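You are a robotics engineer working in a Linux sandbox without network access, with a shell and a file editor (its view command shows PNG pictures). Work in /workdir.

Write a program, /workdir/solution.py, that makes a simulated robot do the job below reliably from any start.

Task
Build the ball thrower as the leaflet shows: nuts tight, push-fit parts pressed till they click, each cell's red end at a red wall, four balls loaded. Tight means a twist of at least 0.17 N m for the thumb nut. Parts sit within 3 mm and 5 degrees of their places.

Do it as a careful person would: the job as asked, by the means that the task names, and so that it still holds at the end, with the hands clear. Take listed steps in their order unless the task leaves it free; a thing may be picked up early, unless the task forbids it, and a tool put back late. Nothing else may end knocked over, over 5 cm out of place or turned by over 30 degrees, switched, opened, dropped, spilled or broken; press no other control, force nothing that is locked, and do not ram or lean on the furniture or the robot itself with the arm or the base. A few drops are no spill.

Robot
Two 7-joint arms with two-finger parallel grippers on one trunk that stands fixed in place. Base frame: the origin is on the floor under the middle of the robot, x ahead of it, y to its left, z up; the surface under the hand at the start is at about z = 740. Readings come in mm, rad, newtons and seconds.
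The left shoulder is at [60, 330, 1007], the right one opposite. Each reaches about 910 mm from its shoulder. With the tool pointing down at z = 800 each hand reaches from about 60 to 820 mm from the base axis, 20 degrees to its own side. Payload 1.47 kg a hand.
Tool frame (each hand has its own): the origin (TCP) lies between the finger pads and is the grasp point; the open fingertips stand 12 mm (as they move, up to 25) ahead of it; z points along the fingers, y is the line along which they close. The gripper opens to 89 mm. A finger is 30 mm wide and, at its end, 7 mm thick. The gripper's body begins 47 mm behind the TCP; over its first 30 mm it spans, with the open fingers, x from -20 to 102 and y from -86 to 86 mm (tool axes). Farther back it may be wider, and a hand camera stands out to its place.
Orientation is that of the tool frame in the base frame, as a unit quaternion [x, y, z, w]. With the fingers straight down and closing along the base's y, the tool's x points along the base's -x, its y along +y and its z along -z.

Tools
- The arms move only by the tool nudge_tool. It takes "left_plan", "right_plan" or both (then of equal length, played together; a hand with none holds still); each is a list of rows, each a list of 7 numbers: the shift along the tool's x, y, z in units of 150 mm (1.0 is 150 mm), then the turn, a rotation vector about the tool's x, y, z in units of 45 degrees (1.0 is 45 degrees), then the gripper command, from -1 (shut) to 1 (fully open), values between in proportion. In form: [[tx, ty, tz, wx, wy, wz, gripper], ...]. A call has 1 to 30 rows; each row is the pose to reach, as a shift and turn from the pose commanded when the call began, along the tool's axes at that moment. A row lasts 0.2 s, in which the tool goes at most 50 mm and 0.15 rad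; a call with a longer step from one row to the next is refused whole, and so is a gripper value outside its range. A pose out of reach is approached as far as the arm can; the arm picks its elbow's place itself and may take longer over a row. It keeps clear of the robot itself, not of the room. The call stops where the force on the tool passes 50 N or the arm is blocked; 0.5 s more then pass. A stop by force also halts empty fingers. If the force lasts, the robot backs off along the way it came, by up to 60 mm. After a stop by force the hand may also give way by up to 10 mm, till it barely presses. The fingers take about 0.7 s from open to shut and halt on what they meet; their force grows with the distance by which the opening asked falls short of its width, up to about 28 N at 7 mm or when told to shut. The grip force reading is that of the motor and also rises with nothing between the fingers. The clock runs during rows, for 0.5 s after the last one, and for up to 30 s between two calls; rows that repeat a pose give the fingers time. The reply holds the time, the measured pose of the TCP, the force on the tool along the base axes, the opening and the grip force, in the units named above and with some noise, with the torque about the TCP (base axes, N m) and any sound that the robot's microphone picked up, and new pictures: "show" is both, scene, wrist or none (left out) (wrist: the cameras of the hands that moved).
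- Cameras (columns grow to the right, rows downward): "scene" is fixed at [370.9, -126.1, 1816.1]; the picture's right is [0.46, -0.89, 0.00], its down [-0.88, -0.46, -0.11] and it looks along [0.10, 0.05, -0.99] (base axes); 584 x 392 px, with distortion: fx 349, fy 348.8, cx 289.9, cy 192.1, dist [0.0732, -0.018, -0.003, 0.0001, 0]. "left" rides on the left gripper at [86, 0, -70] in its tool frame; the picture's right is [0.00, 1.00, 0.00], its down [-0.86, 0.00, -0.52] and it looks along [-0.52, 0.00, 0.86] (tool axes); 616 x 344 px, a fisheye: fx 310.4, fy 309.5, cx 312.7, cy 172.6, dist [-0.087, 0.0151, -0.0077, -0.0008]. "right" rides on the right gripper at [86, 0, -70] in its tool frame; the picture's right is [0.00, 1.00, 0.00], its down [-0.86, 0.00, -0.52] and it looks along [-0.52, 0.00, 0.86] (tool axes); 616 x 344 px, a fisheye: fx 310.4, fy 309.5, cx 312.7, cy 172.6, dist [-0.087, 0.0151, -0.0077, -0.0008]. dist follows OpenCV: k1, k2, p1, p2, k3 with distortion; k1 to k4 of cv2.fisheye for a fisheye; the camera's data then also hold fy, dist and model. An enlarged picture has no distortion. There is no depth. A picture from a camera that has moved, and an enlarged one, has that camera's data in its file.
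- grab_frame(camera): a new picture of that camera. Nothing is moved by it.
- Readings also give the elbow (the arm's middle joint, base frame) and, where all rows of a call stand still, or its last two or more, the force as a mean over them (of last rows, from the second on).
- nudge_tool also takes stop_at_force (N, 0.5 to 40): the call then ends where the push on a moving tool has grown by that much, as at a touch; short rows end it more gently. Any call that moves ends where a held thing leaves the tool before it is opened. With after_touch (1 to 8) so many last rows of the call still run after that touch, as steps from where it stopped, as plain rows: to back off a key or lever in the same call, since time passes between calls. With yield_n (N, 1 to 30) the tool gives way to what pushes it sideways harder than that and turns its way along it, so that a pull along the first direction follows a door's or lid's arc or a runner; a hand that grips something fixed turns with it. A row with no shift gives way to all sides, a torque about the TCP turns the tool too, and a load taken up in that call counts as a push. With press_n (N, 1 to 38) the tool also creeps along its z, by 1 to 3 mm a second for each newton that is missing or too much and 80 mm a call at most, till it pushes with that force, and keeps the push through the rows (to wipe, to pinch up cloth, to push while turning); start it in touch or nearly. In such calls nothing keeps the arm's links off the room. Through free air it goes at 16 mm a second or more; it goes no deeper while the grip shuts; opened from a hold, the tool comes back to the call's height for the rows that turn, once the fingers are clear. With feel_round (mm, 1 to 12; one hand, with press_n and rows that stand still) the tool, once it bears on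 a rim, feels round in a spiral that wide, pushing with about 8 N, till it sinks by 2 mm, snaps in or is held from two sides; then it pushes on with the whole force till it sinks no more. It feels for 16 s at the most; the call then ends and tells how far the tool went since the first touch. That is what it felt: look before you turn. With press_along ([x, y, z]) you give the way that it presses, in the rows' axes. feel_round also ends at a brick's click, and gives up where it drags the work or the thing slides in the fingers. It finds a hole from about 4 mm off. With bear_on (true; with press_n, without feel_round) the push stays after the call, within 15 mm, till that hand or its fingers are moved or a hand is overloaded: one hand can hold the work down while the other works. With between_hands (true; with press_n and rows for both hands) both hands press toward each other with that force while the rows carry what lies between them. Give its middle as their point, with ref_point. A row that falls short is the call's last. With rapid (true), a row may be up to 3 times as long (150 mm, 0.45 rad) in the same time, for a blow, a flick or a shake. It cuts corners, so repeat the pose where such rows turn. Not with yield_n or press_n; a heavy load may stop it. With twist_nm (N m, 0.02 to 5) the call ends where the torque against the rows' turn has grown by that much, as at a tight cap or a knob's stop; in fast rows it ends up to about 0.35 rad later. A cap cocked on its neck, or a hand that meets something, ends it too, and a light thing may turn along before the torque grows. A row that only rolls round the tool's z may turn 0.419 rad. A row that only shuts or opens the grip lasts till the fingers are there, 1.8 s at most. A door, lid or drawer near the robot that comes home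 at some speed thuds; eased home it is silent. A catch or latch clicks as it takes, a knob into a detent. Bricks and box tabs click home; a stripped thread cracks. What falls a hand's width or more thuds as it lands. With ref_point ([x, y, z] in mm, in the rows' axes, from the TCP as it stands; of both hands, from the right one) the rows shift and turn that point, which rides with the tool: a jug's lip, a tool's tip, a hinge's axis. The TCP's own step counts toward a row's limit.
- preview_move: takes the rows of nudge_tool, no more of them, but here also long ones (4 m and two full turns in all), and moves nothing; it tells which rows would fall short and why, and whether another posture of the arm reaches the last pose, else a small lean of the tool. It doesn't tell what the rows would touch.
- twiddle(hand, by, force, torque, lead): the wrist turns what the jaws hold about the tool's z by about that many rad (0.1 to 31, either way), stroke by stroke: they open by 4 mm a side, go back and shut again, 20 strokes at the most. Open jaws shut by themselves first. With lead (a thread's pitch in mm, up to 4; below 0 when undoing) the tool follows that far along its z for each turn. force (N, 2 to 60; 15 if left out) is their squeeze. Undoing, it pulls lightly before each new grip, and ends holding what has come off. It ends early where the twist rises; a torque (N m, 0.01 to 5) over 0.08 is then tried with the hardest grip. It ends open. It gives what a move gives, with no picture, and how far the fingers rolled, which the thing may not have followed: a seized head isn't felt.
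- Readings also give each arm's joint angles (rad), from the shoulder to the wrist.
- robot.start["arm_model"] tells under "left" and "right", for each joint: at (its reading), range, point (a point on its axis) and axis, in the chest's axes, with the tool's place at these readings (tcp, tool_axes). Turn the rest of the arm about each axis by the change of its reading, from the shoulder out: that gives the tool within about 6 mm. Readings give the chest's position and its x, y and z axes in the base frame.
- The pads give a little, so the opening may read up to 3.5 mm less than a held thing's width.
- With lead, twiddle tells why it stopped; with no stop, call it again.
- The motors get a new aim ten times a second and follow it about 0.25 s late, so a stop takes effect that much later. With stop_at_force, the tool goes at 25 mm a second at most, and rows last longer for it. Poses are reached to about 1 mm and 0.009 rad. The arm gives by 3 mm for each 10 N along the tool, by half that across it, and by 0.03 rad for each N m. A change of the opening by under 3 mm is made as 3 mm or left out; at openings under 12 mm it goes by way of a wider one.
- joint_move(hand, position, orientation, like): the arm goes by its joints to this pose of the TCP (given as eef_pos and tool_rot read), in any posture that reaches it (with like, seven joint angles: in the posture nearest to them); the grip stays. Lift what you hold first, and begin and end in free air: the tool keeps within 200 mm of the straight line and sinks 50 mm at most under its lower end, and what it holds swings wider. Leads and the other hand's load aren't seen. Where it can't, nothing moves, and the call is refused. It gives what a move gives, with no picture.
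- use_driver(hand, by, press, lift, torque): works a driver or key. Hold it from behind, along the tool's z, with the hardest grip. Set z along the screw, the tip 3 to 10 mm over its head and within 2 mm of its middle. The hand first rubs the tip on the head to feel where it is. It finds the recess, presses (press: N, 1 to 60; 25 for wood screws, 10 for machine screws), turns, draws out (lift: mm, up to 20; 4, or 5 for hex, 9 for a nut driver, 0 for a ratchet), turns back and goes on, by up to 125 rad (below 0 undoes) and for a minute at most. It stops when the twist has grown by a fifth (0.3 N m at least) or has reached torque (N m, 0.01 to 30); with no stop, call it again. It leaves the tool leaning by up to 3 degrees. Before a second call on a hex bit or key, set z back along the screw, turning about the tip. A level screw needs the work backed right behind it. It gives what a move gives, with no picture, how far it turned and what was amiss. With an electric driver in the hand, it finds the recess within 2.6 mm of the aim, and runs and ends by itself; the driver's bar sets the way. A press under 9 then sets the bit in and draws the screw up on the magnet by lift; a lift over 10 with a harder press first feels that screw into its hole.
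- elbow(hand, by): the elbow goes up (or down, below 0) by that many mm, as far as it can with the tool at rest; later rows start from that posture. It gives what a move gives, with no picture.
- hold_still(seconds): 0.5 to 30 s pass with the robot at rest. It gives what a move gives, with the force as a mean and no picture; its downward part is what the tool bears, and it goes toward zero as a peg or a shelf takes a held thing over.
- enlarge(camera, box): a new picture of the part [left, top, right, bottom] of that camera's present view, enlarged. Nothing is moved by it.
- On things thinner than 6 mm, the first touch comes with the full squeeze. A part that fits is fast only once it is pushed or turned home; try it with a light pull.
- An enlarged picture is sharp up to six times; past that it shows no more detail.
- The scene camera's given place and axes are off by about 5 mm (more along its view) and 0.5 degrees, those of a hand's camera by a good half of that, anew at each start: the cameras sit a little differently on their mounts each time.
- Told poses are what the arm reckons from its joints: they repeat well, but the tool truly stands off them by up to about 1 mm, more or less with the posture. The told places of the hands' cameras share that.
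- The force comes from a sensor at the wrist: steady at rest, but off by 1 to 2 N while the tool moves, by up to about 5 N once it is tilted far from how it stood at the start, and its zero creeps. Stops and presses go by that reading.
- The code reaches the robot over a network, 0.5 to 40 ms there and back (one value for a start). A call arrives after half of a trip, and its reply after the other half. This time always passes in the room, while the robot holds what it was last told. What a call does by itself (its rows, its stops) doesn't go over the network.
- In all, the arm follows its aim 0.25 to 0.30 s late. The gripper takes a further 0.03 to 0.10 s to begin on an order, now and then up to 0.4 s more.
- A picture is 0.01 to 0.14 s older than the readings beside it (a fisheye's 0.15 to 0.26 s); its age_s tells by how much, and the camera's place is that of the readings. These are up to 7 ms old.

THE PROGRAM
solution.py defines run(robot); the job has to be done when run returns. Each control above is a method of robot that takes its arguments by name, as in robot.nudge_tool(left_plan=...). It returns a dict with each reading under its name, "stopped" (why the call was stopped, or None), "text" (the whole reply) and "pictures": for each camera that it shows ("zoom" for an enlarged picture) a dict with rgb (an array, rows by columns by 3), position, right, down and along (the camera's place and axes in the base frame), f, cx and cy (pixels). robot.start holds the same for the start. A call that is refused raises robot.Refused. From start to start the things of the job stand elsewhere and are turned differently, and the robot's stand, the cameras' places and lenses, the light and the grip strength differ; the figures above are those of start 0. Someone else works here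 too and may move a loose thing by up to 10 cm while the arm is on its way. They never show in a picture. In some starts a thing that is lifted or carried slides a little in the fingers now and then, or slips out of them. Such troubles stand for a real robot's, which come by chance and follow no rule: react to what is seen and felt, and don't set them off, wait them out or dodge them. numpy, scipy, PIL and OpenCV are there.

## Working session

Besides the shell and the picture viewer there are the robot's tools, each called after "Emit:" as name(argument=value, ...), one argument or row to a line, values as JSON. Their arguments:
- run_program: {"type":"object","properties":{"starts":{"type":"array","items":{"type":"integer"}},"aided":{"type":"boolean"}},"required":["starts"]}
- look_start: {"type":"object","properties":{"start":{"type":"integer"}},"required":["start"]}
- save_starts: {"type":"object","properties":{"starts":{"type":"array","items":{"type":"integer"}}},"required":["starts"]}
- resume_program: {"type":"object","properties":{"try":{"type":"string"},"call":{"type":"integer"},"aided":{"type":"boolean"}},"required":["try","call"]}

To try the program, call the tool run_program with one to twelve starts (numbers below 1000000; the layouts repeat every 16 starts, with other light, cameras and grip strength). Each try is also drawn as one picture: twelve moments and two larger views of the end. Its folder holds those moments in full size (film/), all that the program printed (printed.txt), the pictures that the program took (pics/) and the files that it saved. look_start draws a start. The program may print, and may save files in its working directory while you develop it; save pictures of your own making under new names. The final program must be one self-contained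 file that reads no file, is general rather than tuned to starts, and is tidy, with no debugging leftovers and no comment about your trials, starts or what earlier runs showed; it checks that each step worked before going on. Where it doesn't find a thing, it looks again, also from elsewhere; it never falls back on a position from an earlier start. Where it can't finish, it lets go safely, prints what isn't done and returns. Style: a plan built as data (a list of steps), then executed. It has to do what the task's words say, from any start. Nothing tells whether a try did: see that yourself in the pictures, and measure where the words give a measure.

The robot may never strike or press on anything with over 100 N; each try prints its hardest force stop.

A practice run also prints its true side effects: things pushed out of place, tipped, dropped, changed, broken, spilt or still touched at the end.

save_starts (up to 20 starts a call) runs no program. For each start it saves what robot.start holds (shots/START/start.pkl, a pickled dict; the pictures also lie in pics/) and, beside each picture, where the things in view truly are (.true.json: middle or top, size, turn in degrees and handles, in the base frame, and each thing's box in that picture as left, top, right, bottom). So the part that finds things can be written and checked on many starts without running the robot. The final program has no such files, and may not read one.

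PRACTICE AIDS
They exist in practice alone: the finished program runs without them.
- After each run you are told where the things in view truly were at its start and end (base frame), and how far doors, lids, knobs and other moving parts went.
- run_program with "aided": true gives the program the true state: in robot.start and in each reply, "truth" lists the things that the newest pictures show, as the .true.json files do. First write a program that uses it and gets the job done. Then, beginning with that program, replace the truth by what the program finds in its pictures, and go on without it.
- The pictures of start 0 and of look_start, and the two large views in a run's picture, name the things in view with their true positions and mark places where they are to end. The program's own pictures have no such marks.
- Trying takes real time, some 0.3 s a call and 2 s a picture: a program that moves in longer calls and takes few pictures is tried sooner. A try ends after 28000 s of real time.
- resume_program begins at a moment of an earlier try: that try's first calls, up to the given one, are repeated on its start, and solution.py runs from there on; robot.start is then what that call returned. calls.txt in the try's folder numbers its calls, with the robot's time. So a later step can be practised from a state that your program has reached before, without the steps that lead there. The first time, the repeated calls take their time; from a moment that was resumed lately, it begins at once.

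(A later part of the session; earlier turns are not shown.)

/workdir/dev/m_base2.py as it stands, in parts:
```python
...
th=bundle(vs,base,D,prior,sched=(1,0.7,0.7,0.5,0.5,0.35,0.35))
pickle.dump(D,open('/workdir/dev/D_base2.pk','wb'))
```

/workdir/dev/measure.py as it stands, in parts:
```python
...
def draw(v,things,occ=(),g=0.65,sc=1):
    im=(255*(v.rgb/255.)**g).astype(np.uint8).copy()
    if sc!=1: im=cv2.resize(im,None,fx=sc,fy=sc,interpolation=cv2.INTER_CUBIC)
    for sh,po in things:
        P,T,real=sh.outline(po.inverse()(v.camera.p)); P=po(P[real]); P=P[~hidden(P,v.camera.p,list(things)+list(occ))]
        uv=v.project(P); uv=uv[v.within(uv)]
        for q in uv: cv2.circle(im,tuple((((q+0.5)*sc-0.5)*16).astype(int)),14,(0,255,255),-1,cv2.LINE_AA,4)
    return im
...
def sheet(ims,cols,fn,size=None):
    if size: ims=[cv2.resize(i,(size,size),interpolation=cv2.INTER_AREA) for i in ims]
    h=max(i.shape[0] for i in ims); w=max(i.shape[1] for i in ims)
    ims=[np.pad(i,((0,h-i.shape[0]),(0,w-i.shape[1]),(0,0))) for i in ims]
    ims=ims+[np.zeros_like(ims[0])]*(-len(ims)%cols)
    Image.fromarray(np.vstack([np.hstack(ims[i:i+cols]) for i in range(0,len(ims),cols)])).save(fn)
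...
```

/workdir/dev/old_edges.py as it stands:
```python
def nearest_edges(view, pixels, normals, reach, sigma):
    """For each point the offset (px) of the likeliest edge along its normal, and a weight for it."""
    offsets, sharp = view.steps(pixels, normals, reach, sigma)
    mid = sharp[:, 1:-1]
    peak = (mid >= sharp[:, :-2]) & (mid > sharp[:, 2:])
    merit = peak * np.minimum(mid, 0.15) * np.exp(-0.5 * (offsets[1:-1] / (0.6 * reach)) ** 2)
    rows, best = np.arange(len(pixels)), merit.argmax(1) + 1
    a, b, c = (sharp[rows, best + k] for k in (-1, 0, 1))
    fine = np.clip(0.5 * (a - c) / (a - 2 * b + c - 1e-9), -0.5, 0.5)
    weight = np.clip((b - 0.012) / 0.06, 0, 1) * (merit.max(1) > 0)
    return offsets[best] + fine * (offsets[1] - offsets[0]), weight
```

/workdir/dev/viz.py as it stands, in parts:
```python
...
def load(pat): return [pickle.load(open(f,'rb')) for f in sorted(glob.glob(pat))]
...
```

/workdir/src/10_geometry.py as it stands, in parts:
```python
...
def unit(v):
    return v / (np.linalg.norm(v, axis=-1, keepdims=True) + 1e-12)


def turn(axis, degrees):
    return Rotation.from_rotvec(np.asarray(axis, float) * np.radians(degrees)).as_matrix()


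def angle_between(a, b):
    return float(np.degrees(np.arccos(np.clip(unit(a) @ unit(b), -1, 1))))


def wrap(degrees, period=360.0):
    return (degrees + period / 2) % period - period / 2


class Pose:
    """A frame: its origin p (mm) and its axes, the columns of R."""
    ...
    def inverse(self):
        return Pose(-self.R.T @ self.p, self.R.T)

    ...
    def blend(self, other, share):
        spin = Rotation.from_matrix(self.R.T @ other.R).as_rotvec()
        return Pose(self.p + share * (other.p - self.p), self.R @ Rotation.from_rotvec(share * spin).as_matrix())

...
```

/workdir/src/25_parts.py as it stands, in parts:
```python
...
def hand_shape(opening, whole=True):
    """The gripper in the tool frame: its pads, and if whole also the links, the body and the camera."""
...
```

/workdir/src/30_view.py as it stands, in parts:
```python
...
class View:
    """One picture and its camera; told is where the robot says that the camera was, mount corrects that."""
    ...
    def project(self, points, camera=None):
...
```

View /tmp/o.png

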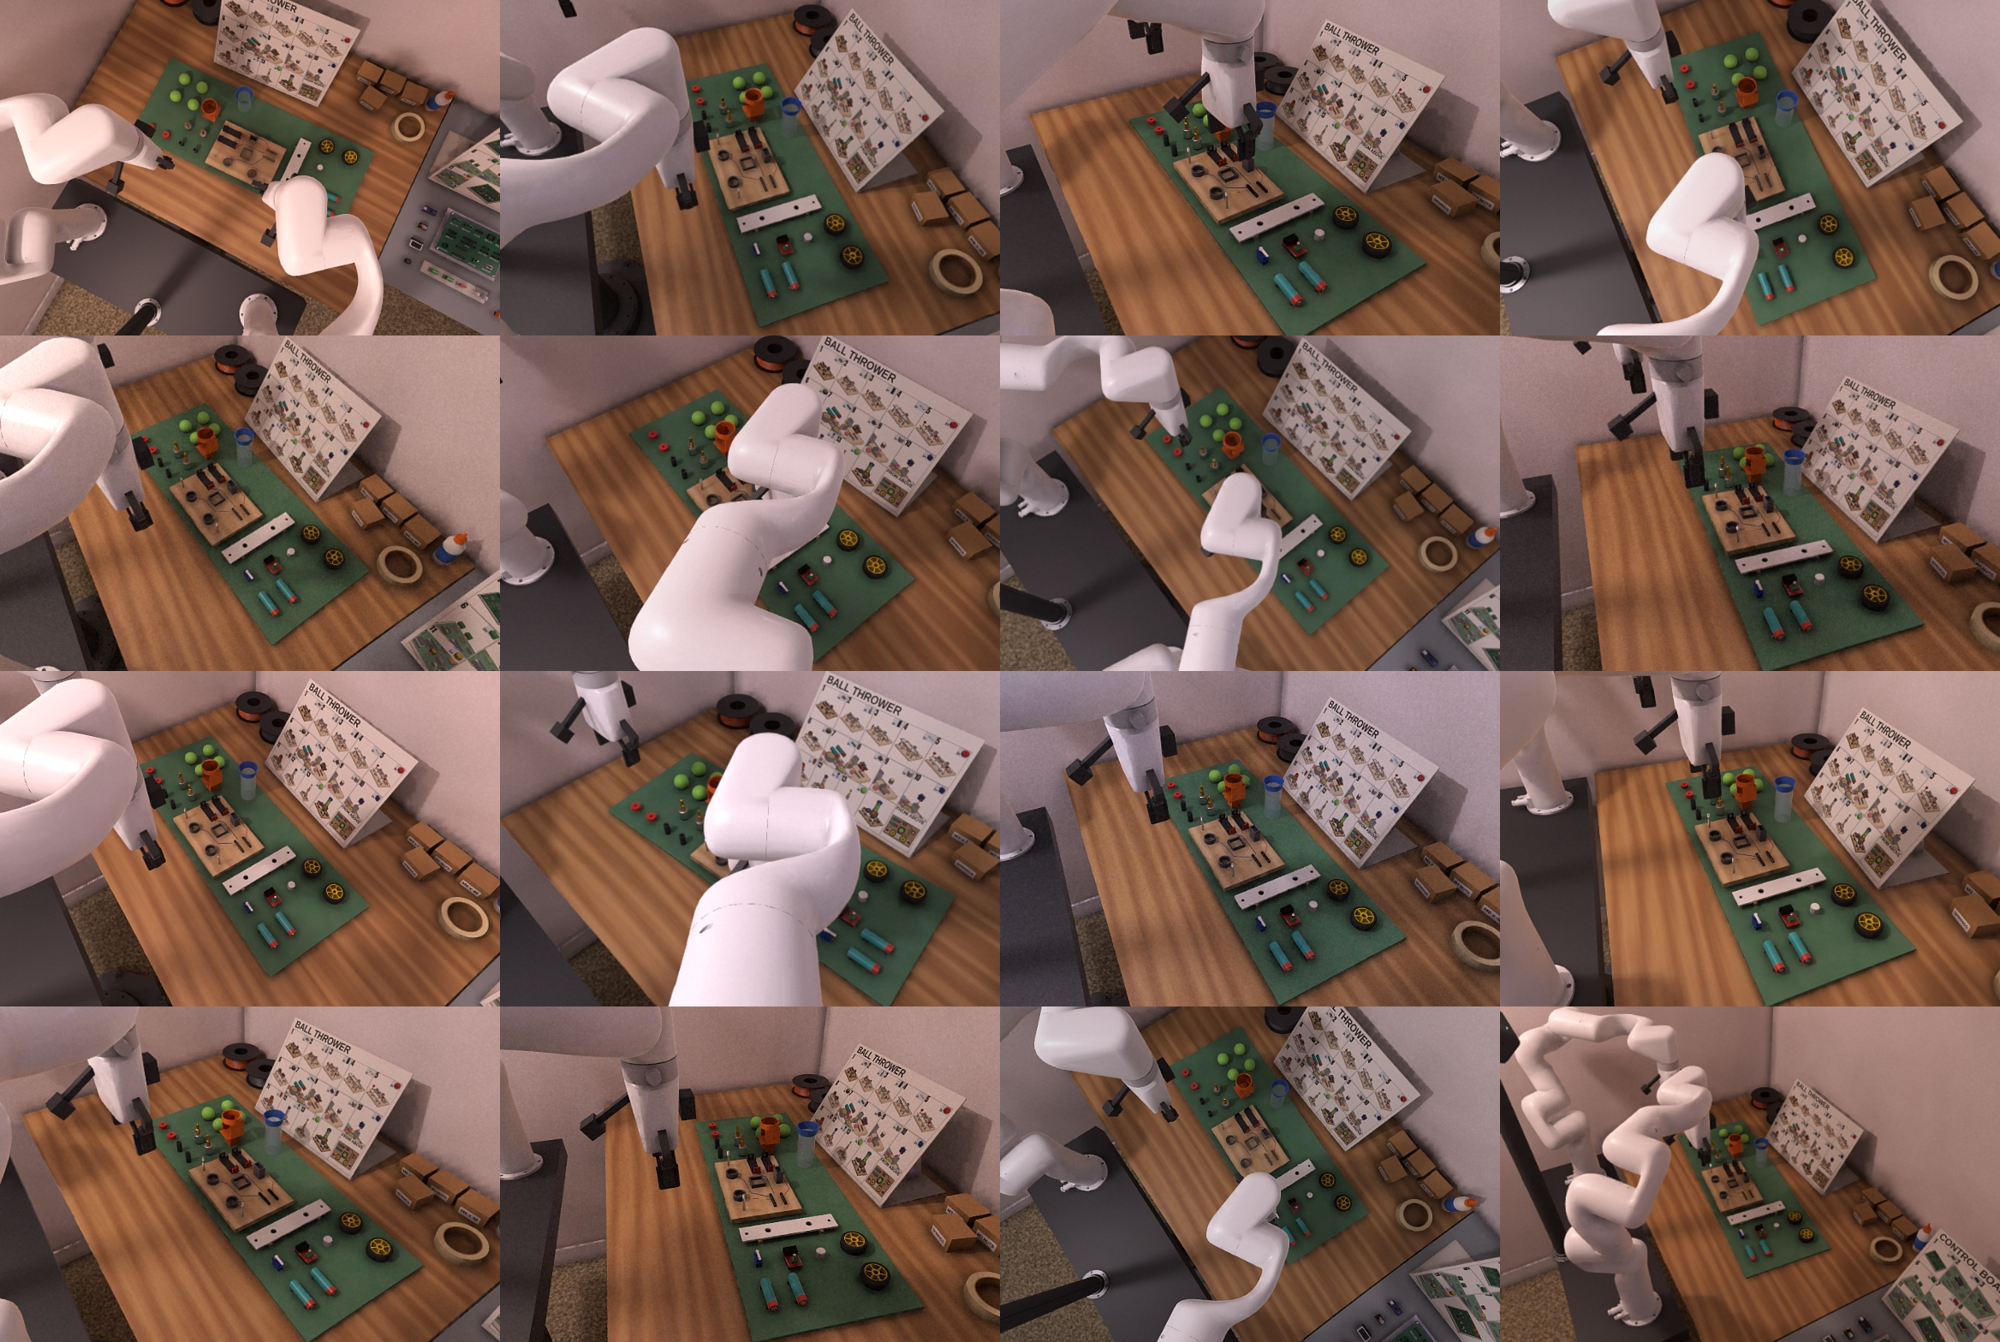

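```bash
cd /workdir/dev && cat > t2.py <<'E'
from colours import *
np.set_printoptions(precision=3,suppress=True,linewidth=200)
ims=[]
for i in range(16):
    d=pickle.load(open(f'/workdir/shots/{i}/start.pkl','rb'))
    for c in ('left','right'):
        v=View(d['pictures'][c]); tool=Pose(d[c+'_eef_pos'],Rotation.from_quat(d[c+'_tool_rot']).as_matrix())
        m=tool.inverse()*v.told
        if c=='left' or i<2: print(i,c,m.p,m.R[:,2],v.focal,v.centre,v.dist,d[c+'_grip_width'],d['chest position'],d['arm_model'][c]['point'][0])
        if i in(0,3,9) : ims.append(draw(v,[(hand_shape(88.8,False),tool)],sc=1.6,g=0.5))
sheet(ims,2,'/tmp/o.png')
E
python3 t2.py; ls ../runs/007_start0/g*
```

```text
0 left [ 86.2     0.041 -70.6  ] [-0.517 -0.002  0.856] [310.4 309.5] [312.7 172.6] [-0.087  0.015 -0.008 -0.001] 88.8 [-0.0, 0.2, 1007.0] [60.0, 330.0, 0.0]
0 right [ 86.6    -0.134 -69.7  ] [-0.517 -0.002  0.856] [310.4 309.5] [312.7 172.6] [-0.087  0.015 -0.008 -0.001] 88.8 [-0.0, 0.2, 1007.0] [60.0, -330.0, 0.0]
1 left [ 86.2  -0.3 -70.8] [-0.517 -0.001  0.856] [310.4 309.5] [312.7 172.6] [-0.087  0.015 -0.008 -0.001] 88.7 [-0.1, -0.0, 1007.0] [60.0, 330.0, 0.0]
1 right [ 86.199  -0.472 -69.8  ] [-0.518 -0.002  0.855] [310.4 309.5] [312.7 172.6] [-0.087  0.015 -0.008 -0.001] 88.7 [-0.1, -0.0, 1007.0] [60.0, -330.0, 0.0]
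2 left [ 86.4   0.1 -70.5] [-0.517  0.     0.856] [310.4 309.5] [312.7 172.6] [-0.087  0.015 -0.008 -0.001] 88.8 [0.1, 0.0, 1007.0] [60.0, 330.0, 0.0]
3 left [ 86.2   0.1 -70.8] [-0.516  0.001  0.856] [310.4 309.5] [312.7 172.6] [-0.087  0.015 -0.008 -0.001] 88.8 [0.0, 0.1, 1007.1] [60.0, 330.0, 0.0]
4 left [ 86.459  -0.068 -70.773] [-0.516 -0.001  0.856] [310.4 309.5] [312.7 172.6] [-0.087  0.015 -0.008 -0.001] 88.7 [0.0, -0.1, 1007.2] [60.0, 330.0, 0.0]
5 left [ 86.4     0.073 -70.4  ] [-0.516  0.     0.857] [310.4 309.5] [312.7 172.6] [-0.087  0.015 -0.008 -0.001] 88.8 [0.2, -0.0, 1007.1] [60.0, 330.0, 0.0]
6 left [ 86.   -0.2 -70.5] [-0.516 -0.001  0.857] [310.4 309.5] [312.7 172.6] [-0.087  0.015 -0.008 -0.001] 88.9 [0.2, -0.1, 1006.9] [60.0, 330.0, 0.0]
7 left [ 86.2   0.3 -70.3] [-0.518  0.     0.856] [310.4 309.5] [312.7 172.6] [-0.087  0.015 -0.008 -0.001] 88.9 [0.0, 0.1, 1006.9] [60.0, 330.0, 0.0]
8 left [ 86.359   0.1   -70.773] [-0.517 -0.     0.856] [310.4 309.5] [312.7 172.6] [-0.087  0.015 -0.008 -0.001] 88.8 [-0.1, -0.2, 1007.0] [60.0, 330.0, 0.0]
9 left [ 86.36    0.005 -70.273] [-0.518  0.001  0.856] [310.4 309.5] [312.7 172.6] [-0.087  0.015 -0.008 -0.001] 88.8 [0.0, 0.0, 1007.1] [60.0, 330.0, 0.0]
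10 left [ 86.301   0.055 -70.7  ] [-0.516  0.002  0.857] [310.4 309.5] [312.7 172.6] [-0.087  0.015 -0.008 -0.001] 88.7 [0.0, -0.1, 1007.1] [60.0, 330.0, 0.0]
11 left [ 86.241   0.272 -70.428] [-0.517 -0.     0.856] [310.4 309.5] [312.7 172.6] [-0.087  0.015 -0.008 -0.001] 88.8 [-0.0, -0.0, 1007.0] [60.0, 330.0, 0.0]
12 left [ 86.158  -0.158 -70.873] [-0.515 -0.     0.857] [310.4 309.5] [312.7 172.6] [-0.087  0.015 -0.008 -0.001] 88.7 [-0.0, 0.1, 1007.2] [60.0, 330.0, 0.0]
13 left [ 86.359   0.    -70.573] [-0.516  0.001  0.857] [310.4 309.5] [312.7 172.6] [-0.087  0.015 -0.008 -0.001] 88.8 [-0.0, -0.1, 1006.9] [60.0, 330.0, 0.0]
14 left [ 86.3     0.073 -70.5  ] [-0.518  0.001  0.855] [310.4 309.5] [312.7 172.6] [-0.087  0.015 -0.008 -0.001] 88.8 [-0.1, -0.2, 1006.9] [60.0, 330.0, 0.0]
15 left [ 86.5   0.1 -70.4] [-0.519 -0.     0.855] [310.4 309.5] [312.7 172.6] [-0.087  0.015 -0.008 -0.001] 88.8 [-0.1, 0.1, 1007.2] [60.0, 330.0, 0.0]
../runs/007_start0/g0_full.pkl
../runs/007_start0/g0_full.png
../runs/007_start0/g0_own.pkl
../runs/007_start0/g0_own.png
../runs/007_start0/g0_state.pk
../runs/007_start0/g0_z.pkl
../runs/007_start0/g0_z.png
../runs/007_start0/g1_full.pkl
../runs/007_start0/g1_full.png
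../runs/007_start0/g1_own.pkl
../runs/007_start0/g1_own.png
../runs/007_start0/g1_state.pk
../runs/007_start0/g1_z.pkl
../runs/007_start0/g1_z.png
../runs/007_start0/g2_full.pkl
../runs/007_start0/g2_full.png
../runs/007_start0/g2_own.pkl
../runs/007_start0/g2_own.png
../runs/007_start0/g2_state.pk
../runs/007_start0/g2_z.pkl
../runs/007_start0/g2_z.png
../runs/007_start0/g3_full.pkl
../runs/007_start0/g3_full.png
../runs/007_start0/g3_own.pkl
../runs/007_start0/g3_own.png
../runs/007_start0/g3_state.pk
../runs/007_start0/g3_z.pkl
../runs/007_start0/g3_z.png
../runs/007_start0/g4_full.pkl
../runs/007_start0/g4_full.png
../runs/007_start0/g4_own.pkl
../runs/007_start0/g4_own.png
../runs/007_start0/g4_state.pk
../runs/007_start0/g4_z.pkl
../runs/007_start0/g4_z.png
../runs/007_start0/g5_full.pkl
../runs/007_start0/g5_full.png
../runs/007_start0/g5_own.pkl
../runs/007_start0/g5_own.png
../runs/007_start0/g5_state.pk
../runs/007_start0/g5_z.pkl
../runs/007_start0/g5_z.png
../runs/007_start0/g6_full.pkl
../runs/007_start0/g6_full.png
../runs/007_start0/g6_own.pkl
../runs/007_start0/g6_own.png
../runs/007_start0/g6_state.pk
../runs/007_start0/g6_z.pkl
../runs/007_start0/g6_z.png
```

View /tmp/o.png

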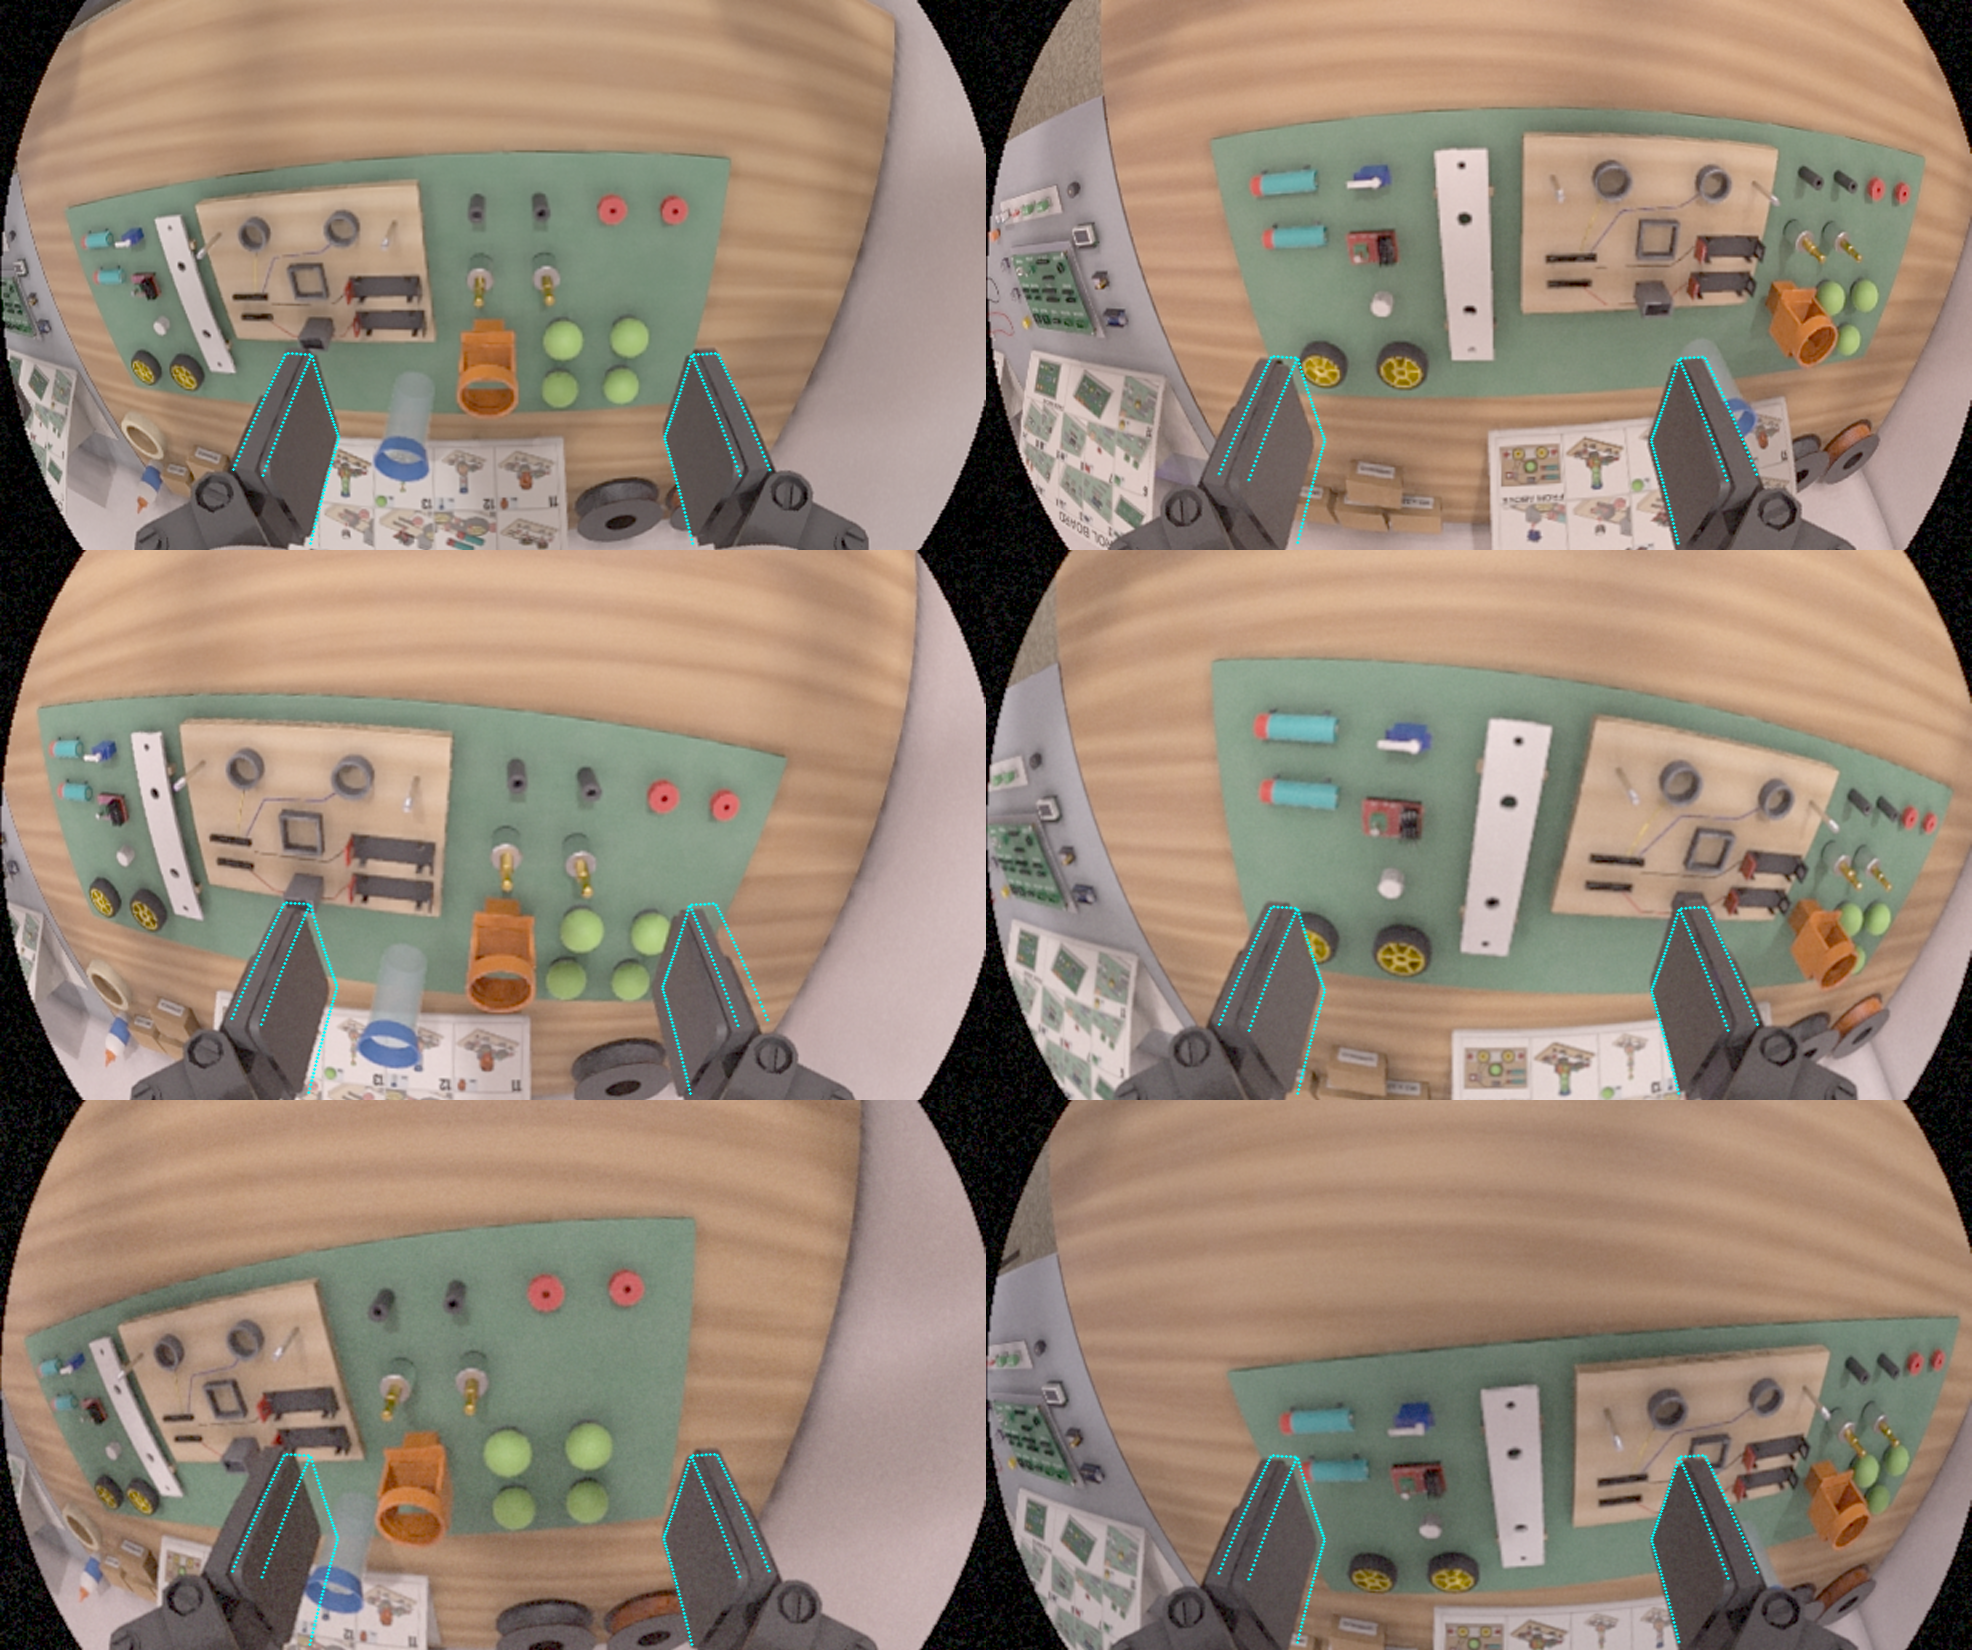

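```bash
cd /workdir/dev && cat > t3.py <<'E'
from colours import *
np.set_printoptions(precision=3,suppress=True,linewidth=200)
print(pickle.load(open('he_l.pk','rb')))
D=pickle.load(open('D_base2.pk','rb')); print([round(D['he%d'%i],4) for i in range(6)])
for f in sorted(glob.glob('../runs/005_start0/*_state.pk'))[:40:2]:
    d=pickle.load(open(f,'rb')); v=View(pickle.load(open(f.replace('_state.pk','_full.pkl'),'rb')))
    c=min(('left','right'),key=lambda c:np.linalg.norm(v.told.p-d[c+'_eef_pos']))
    tool=Pose(d[c+'_eef_pos'],Rotation.from_quat(d[c+'_tool_rot']).as_matrix()); m=tool.inverse()*v.told
    print(f[-12:],c,m.p,m.R[:,2])
ims=[]
for k in (1,2,3,5):
    v=View(pickle.load(open(f'../runs/007_start0/g{k}_own.pkl','rb'))); d=pickle.load(open(f'../runs/007_start0/g{k}_state.pk','rb'))
    print(d['left_grip_width'],d['right_grip_width'])
    ims.append(cv2.resize((255*(v.rgb[150:,60:560]/255.)**0.5).astype(np.uint8),None,fx=2,fy=2,interpolation=cv2.INTER_CUBIC))
sheet(ims,2,'/tmp/o.png')
E
python3 t3.py; grep -n "g0\|own" ../runs/007_start0/solution.py | head
```

```text
[np.float64(-0.4757157404119481), np.float64(0.41209207371206036), np.float64(1.0576571323405088), np.float64(-0.0019912601169309765), np.float64(0.0018484618629564685), np.float64(-0.001790983533744719)]
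[np.float64(1.3094), np.float64(-0.5968), np.float64(0.7078), np.float64(-0.0017), np.float64(0.0017), np.float64(0.0006)]
/b0_state.pk right [ 86.648  -0.189 -69.613] [-0.518  0.     0.855]
/b2_state.pk right [ 86.542  -0.113 -70.17 ] [-0.517 -0.001  0.856]
/b4_state.pk right [ 86.01   -0.609 -69.886] [-0.518 -0.001  0.856]
/b6_state.pk right [ 86.501   0.501 -70.123] [-0.516  0.001  0.857]
88.8 88.8
88.8 59.9
88.8 40.0
88.8 0.0
5:def down(yaw_deg=0.0, pitch=0.0):
34:    x,y,z = d@pic['right'], d@pic['down'], d@pic['along']
41:    R = down(yaw, pitch)
54:    for k in range(1,n+1): g.go(h,p0+(p-p0)*k/n,down(y0+(yaw-y0)*k/n,pitch))
55:    g.go(h,p,down(yaw,pitch)); g.yaw[h]=yaw
87:        g.snap('right',f'g{k}_own')
```

View /tmp/o.png

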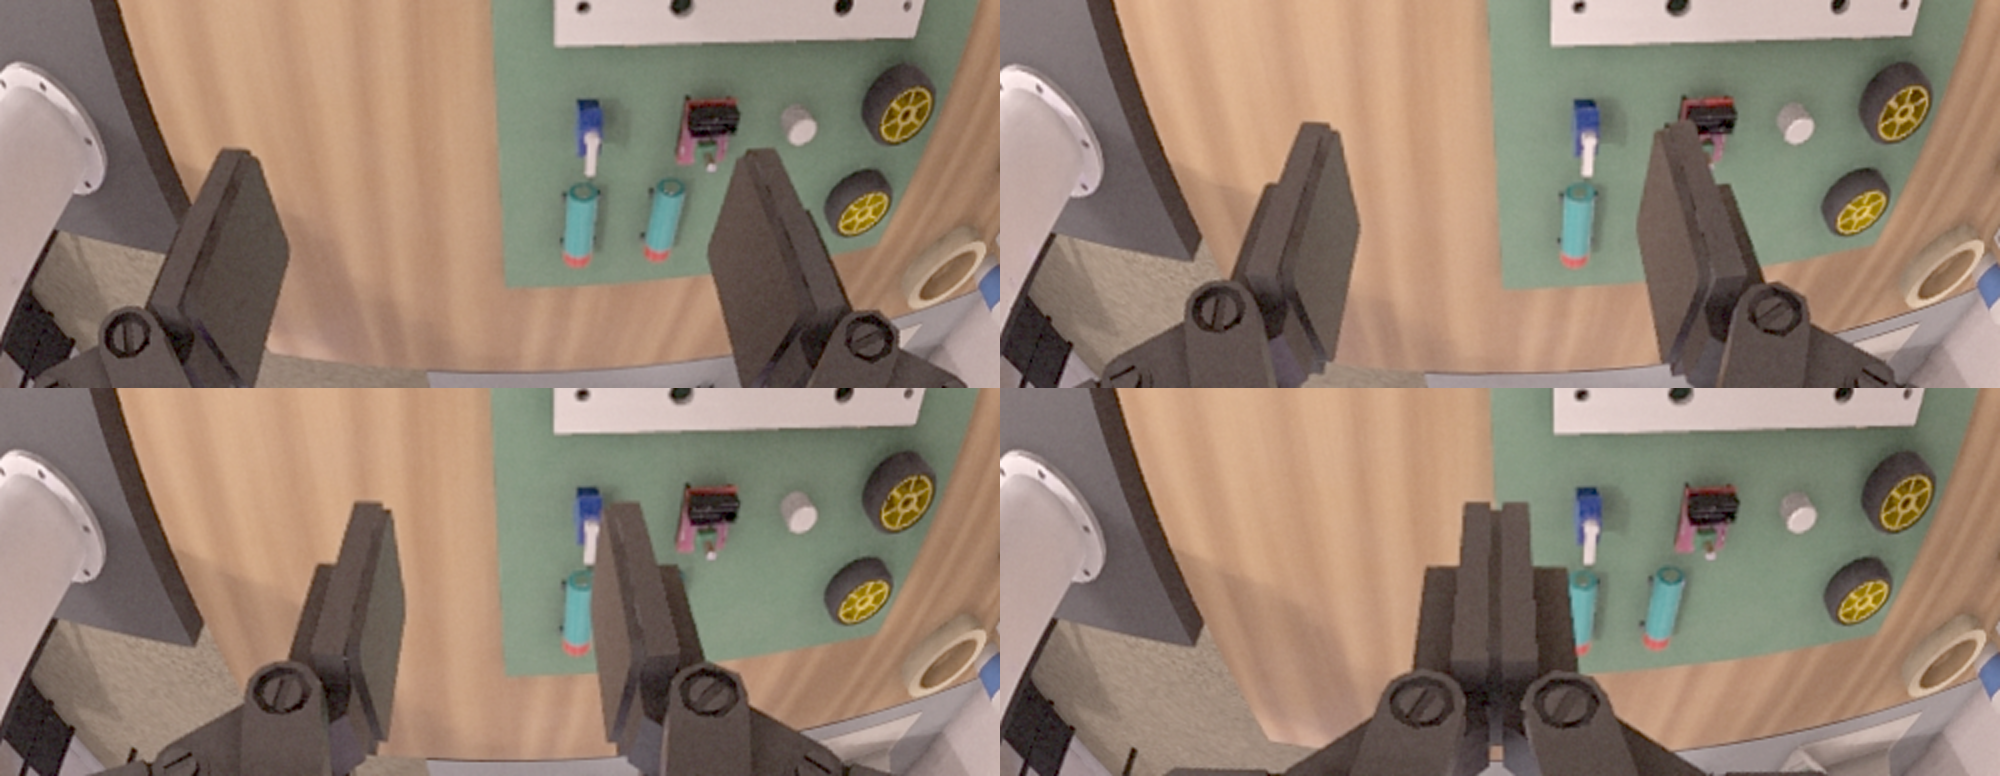

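```bash
cd /workdir && cat > src/40_arm.py <<'E'
# ---------------------------------------------------------------- the arms

FULL_OPENING = 88.8
CAMERA = Pose((86, 0, -70), turn(Y, -31.13) @ turn(Z, 90))


class Trouble(Exception):
    """A step did not go as planned."""


def down(yaw=0.0, pitch=0.0):
    """The tool pointing down: at yaw 0 its camera is on the robot's side; a pitch below 0 leans the fingers away."""
    return turn(Z, yaw) @ np.diag([-1.0, 1.0, -1.0]) @ turn(Y, pitch)


def lean_and_yaw(R):
    """Splits a tool's orientation into its lean from straight down (a rotation vector) and its yaw."""
    lean = unit(np.cross(-Z, R[:, 2])) * np.radians(angle_between(-Z, R[:, 2]))
    upright = Rotation.from_rotvec(-lean).as_matrix() @ R
    return lean, float(np.degrees(np.arctan2(-upright[1, 0], -upright[0, 0])))


class Arm:
    """One arm with its gripper and camera. aim is the pose that it was last told to keep."""

    def __init__(self, robot, side, readings):
        self.robot, self.side, self.readings = robot, side, readings
        self.sign = 1 if side == "left" else -1
        self.shoulder = np.add(readings["chest position"], readings["arm_model"][side]["point"][0])
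        self.aim, self.opening = self.pose, min(self.width, FULL_OPENING)
        self.mount, self.lens = Pose(), View(readings["pictures"][side])
        self.heard = ""

    @property
    def pose(self):
        return Pose(self.readings[self.side + "_eef_pos"],
                    Rotation.from_quat(self.readings[self.side + "_tool_rot"]).as_matrix())

    @property
    def width(self):
        return self.readings[self.side + "_grip_width"]

    @property
    def force(self):
        return np.array(self.readings[self.side + "_wrist_force"])

    def call(self, name, **arguments):
        reply = getattr(self.robot, name)(**arguments)
        self.readings.update(reply)
        self.heard += reply["text"]
        return reply

    def posture(self, tool):
        """At that pose of the tool: the distance from shoulder to wrist, the wrist's bend and its wind (0 to 360)."""
        along = tool.R[:, 2]
        heel = forearm = tool.p - 247 * along - self.shoulder
        for _ in range(3):
            out = unit(forearm - along * (forearm @ along))
            wrist = heel - 76 * out
            stretch = np.linalg.norm(wrist)
            dip = np.arccos(min(1, (351.2 ** 2 + stretch ** 2 - 297.6 ** 2) / (2 * 351.2 * stretch))) + 0.22
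            forearm = np.cos(dip) * wrist + np.sin(dip) * stretch * unit(wrist * wrist[2] - Z * stretch ** 2)
        wind = np.degrees(np.arctan2(out @ tool.R[:, 1], -out @ tool.R[:, 0]))
        return stretch, angle_between(forearm, along), (-self.sign * wind) % 360

    def strain(self, tool):
        """How awkward that pose is for the arm; infinite if it is out of reach."""
        stretch, bend, wind = self.posture(tool)
        if not (230 < stretch < 636 and 22 < bend < 165 and 8 < wind < 345):
            return np.inf
        return max(0, stretch - 615) / 10 + max(0, 40 - bend) / 10 + max(0, 35 - wind) / 8 + abs(wind - 70) / 150

    def play(self, poses, **options):
        """One call of nudge_tool through these poses."""
        back, grip = self.aim.inverse(), float(np.clip(2 * self.opening / FULL_OPENING - 1, -1, 1))
        rows = [[*(back(pose.p) / 150), *(Rotation.from_matrix(back.R @ pose.R).as_rotvec() * 4 / np.pi), grip]
                for pose in poses]
        reply = self.call("nudge_tool", **{self.side + "_plan": np.array(rows).tolist()}, **options)
        off, askew = poses[-1].gap(self.pose)
        if reply["stopped"] or "press_n" in options or off > 6 or askew > 3:
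            self.aim = self.pose
        else:
            self.aim = poses[-1].blend(self.pose, 0.4)
        return reply

    def move(self, *corners, pace=45.0, rest=0, **options):
        """Straight lines through the corners, pace mm a row; rest: rows to stand still at the end."""
        poses = [self.aim]
        for corner in corners:
            last = poses[-1]
            far, angle = last.gap(corner)
            count = max(1, int(np.ceil(max(far / pace, angle / 8))))
            poses += [last.blend(corner, (k + 1) / count) for k in range(count)]
        poses = poses[1:] + poses[-1:] * rest
        while poses:
            count = next((k for k, pose in enumerate(poses[:30]) if self.aim.gap(pose)[1] > 165), 30)
            reply = self.play(poses[:count], **options)
            poses = [] if reply["stopped"] else poses[count:]
        return reply

    def go(self, *corners, **options):
        """A move through free air, which has to arrive."""
        reply = self.move(*corners, **options)
        off, askew = corners[-1].gap(self.pose)
        if reply["stopped"] or off > 6 or askew > 3:
            raise Trouble(f"the {self.side} hand did not arrive ({reply['stopped'] or 'out of reach'})")

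    def sweep(self, start, goal):
        """Corners from one pose to another that turn the wrist the way round that stays within its range."""
        (lean0, yaw0), (lean1, yaw1) = lean_and_yaw(start.R), lean_and_yaw(goal.R)
        wound = np.degrees(self.readings[self.side + "_joint angles"][6]) + 180
        change = self.sign * (self.posture(goal)[2] - wound)
        change += wrap(yaw1 - yaw0 - change)
        count = int(abs(change) / 60) + 1
        return [Pose(start.p + share * (goal.p - start.p),
                     Rotation.from_rotvec(lean0 + share * (lean1 - lean0)).as_matrix() @ down(yaw0 + share * change))
                for share in np.arange(1, count + 1) / count]

    def grip(self, opening):
        self.opening = opening
        aim = self.aim
        self.play([aim])
        self.aim = aim

    def look(self):
        return View(self.call("grab_frame", camera=self.side)["pictures"][self.side], self.mount)

    def look_at(self, points):
        """An enlarged picture that holds these points."""
        pixels = self.lens.project(points, self.pose * CAMERA * self.mount)
        pixels = np.clip(pixels, 0, self.lens.size)
        size = np.clip(np.ptp(pixels, axis=0), 100, self.lens.size)
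        low = np.clip((pixels.min(0) + pixels.max(0) - size) / 2, 0, self.lens.size - size)
        reply = self.call("enlarge", camera=self.side, box=[int(edge) for edge in (*low, *(low + size))])
        return View(reply["pictures"]["zoom"], self.mount)


E
cat > dev/core.py <<'E'
import glob,os
for _f in sorted(glob.glob('/workdir/src/[0-9]*.py')): exec(compile(open(_f).read(),_f,'exec'))
exec(open('/workdir/dev/old_edges.py').read())
E
cd dev && cat > t4.py <<'E'
from colours import *
np.set_printoptions(precision=3,suppress=True,linewidth=200)
d=pickle.load(open('/workdir/shots/0/start.pkl','rb'))
A={s:Arm(None,s,d) for s in ('left','right')}
print((A['left'].pose*CAMERA).R, A['left'].lens.told.R)
for f in sorted(glob.glob('../runs/00[567]_start0/*_state.pk'))+[f'/workdir/shots/{i}/start.pkl' for i in (0,1,5)]:
    e=pickle.load(open(f,'rb'))
    if '/g' in f: continue
    for s in A:
        if 'start.pkl' not in f and (s=='left')!=('/l' in f): continue
        A[s].readings=e; q=np.degrees(e[s+'_joint angles'])
        print(f[-12:],s,A[s].pose.p,np.round(A[s].posture(A[s].pose)),'q5,q6,wind',q[4].round(),q[5].round(),(q[6]+180).round(),e[s+'_elbow'],round(lean_and_yaw(A[s].pose.R)[1]))
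E
python3 t4.py
```

```text
[[-0.     0.856  0.517]
 [ 1.    -0.001  0.002]
 [ 0.002  0.517 -0.856]] [[ 0.001  0.856  0.517]
 [ 1.    -0.001 -0.   ]
 [ 0.     0.517 -0.856]]
/b0_state.pk right [548.4 -47.6 931.1] [631. 108.  25.] q5,q6,wind 41.0 115.0 13.0 [278.0, -177.9, 1142.2] 0
/b1_state.pk right [455.3 -46.7 935. ] [447.  59.  36.] q5,q6,wind 14.0 60.0 25.0 [92.8, -237.9, 1287.8] 0
/b2_state.pk right [377.2 -46.8 947.7] [350.  47.  55.] q5,q6,wind -36.0 54.0 72.0 [114.1, -401.0, 1291.1] 0
/b3_state.pk right [513.8 -80.5 960.7] [433.  53.  88.] q5,q6,wind 18.0 46.0 100.0 [150.0, -375.9, 1287.1] -90
/b4_state.pk right [512.8  23.7 952.8] [536.  68. 128.] q5,q6,wind -30.0 73.0 146.0 [248.9, -307.1, 1235.8] -90
/b5_state.pk right [573.4 -46.9 935.1] [539.  66. 209.] q5,q6,wind -33.0 72.0 229.0 [264.1, -336.8, 1224.0] -180
/b6_state.pk right [ 513.7 -116.   952.2] [466.  62. 295.] q5,q6,wind -11.0 63.0 303.0 [158.1, -332.1, 1288.3] 90
/l0_state.pk left [ 570.9  140.8 1015.6] [649. 129.  20.] q5,q6,wind 19.0 130.0 18.0 [323.1, 253.9, 1124.1] 0
/l1_state.pk left [406.4 140.1 988.5] [356.  57.  34.] q5,q6,wind -12.0 57.0 39.0 [24.0, 381.1, 1297.8] 0
/l2_state.pk left [ 539.7   44.8 1009.8] [543.  75. 121.] q5,q6,wind 3.0 74.0 119.0 [168.0, 253.0, 1273.9] 90
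/l3_state.pk left [ 629.4  139.1 1001. ] [577.  77. 198.] q5,q6,wind 12.0 78.0 192.0 [214.1, 241.1, 1245.0] 180
/l4_state.pk left [ 539.9  229.6 1001.9] [480.  69. 282.] q5,q6,wind 2.0 69.0 280.0 [123.0, 307.0, 1297.1] -90
/p0_state.pk right [ 554.  -275.2  930. ] [453.  58. 276.] q5,q6,wind 41.0 70.0 247.0 [148.0, -162.1, 1236.1] 90
/p1_state.pk right [ 553.9 -216.6  949.3] [384.  34. 200.] q5,q6,wind 25.0 36.0 176.0 [72.1, -226.0, 1286.0] -180
/p2_state.pk right [ 554.1 -157.2  930.3] [478.  60. 109.] q5,q6,wind 20.0 62.0 96.0 [145.0, -224.0, 1272.0] -90
/p3_state.pk right [ 525.3 -215.8  937.6] [485.  72.  12.] q5,q6,wind 12.0 73.0 5.0 [157.1, -264.1, 1280.0] 0
/r0_state.pk right [ 583.7 -309.2  945.2] [612. 108.   2.] q5,q6,wind -30.0 113.0 20.0 [302.0, -401.9, 1166.2] 0
/r1_state.pk right [ 420.9 -310.   935.3] [269.  40.   4.] q5,q6,wind -47.0 56.0 39.0 [-5.8, -513.0, 1231.8] 0
/r2_state.pk right [ 549.8 -180.8  937.1] [492.  68. 119.] q5,q6,wind 0.0 67.0 108.0 [150.0, -228.1, 1271.9] -90
/r3_state.pk right [ 619.  -310.1  947.4] [518.  65. 182.] q5,q6,wind 28.0 70.0 164.0 [203.9, -228.0, 1247.1] -180
/r4_state.pk right [ 549.7 -379.6  947.1] [456.  61. 264.] q5,q6,wind 36.0 71.0 238.0 [170.1, -195.2, 1248.0] 90
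/0/start.pkl left [ 365.1  141.1 1083.6] [430.  83.  32.] q5,q6,wind -10.0 84.0 42.0 [38.0, 412.1, 1292.0] 0
/0/start.pkl right [ 417.  -201.  1076.3] [438.  81.  20.] q5,q6,wind -22.0 86.0 41.0 [76.8, -454.9, 1276.9] 0
/1/start.pkl left [ 260.1  545.  1013.1] [334.  75. 313.] q5,q6,wind -3.0 75.0 316.0 [-43.0, 243.9, 1273.2] 0
/1/start.pkl right [ 424.4 -185.3 1079.9] [450.  81.  22.] q5,q6,wind -20.0 85.0 41.0 [84.9, -439.9, 1283.0] 0
/5/start.pkl left [ 209.1  583.  1076. ] [384.  85. 301.] q5,q6,wind -14.0 88.0 317.0 [-86.9, 281.8, 1262.0] 0
/5/start.pkl right [ 517.7  -51.9 1028.5] [532.  76.  31.] q5,q6,wind -5.0 76.0 35.0 [163.1, -290.2, 1282.9] 0
```

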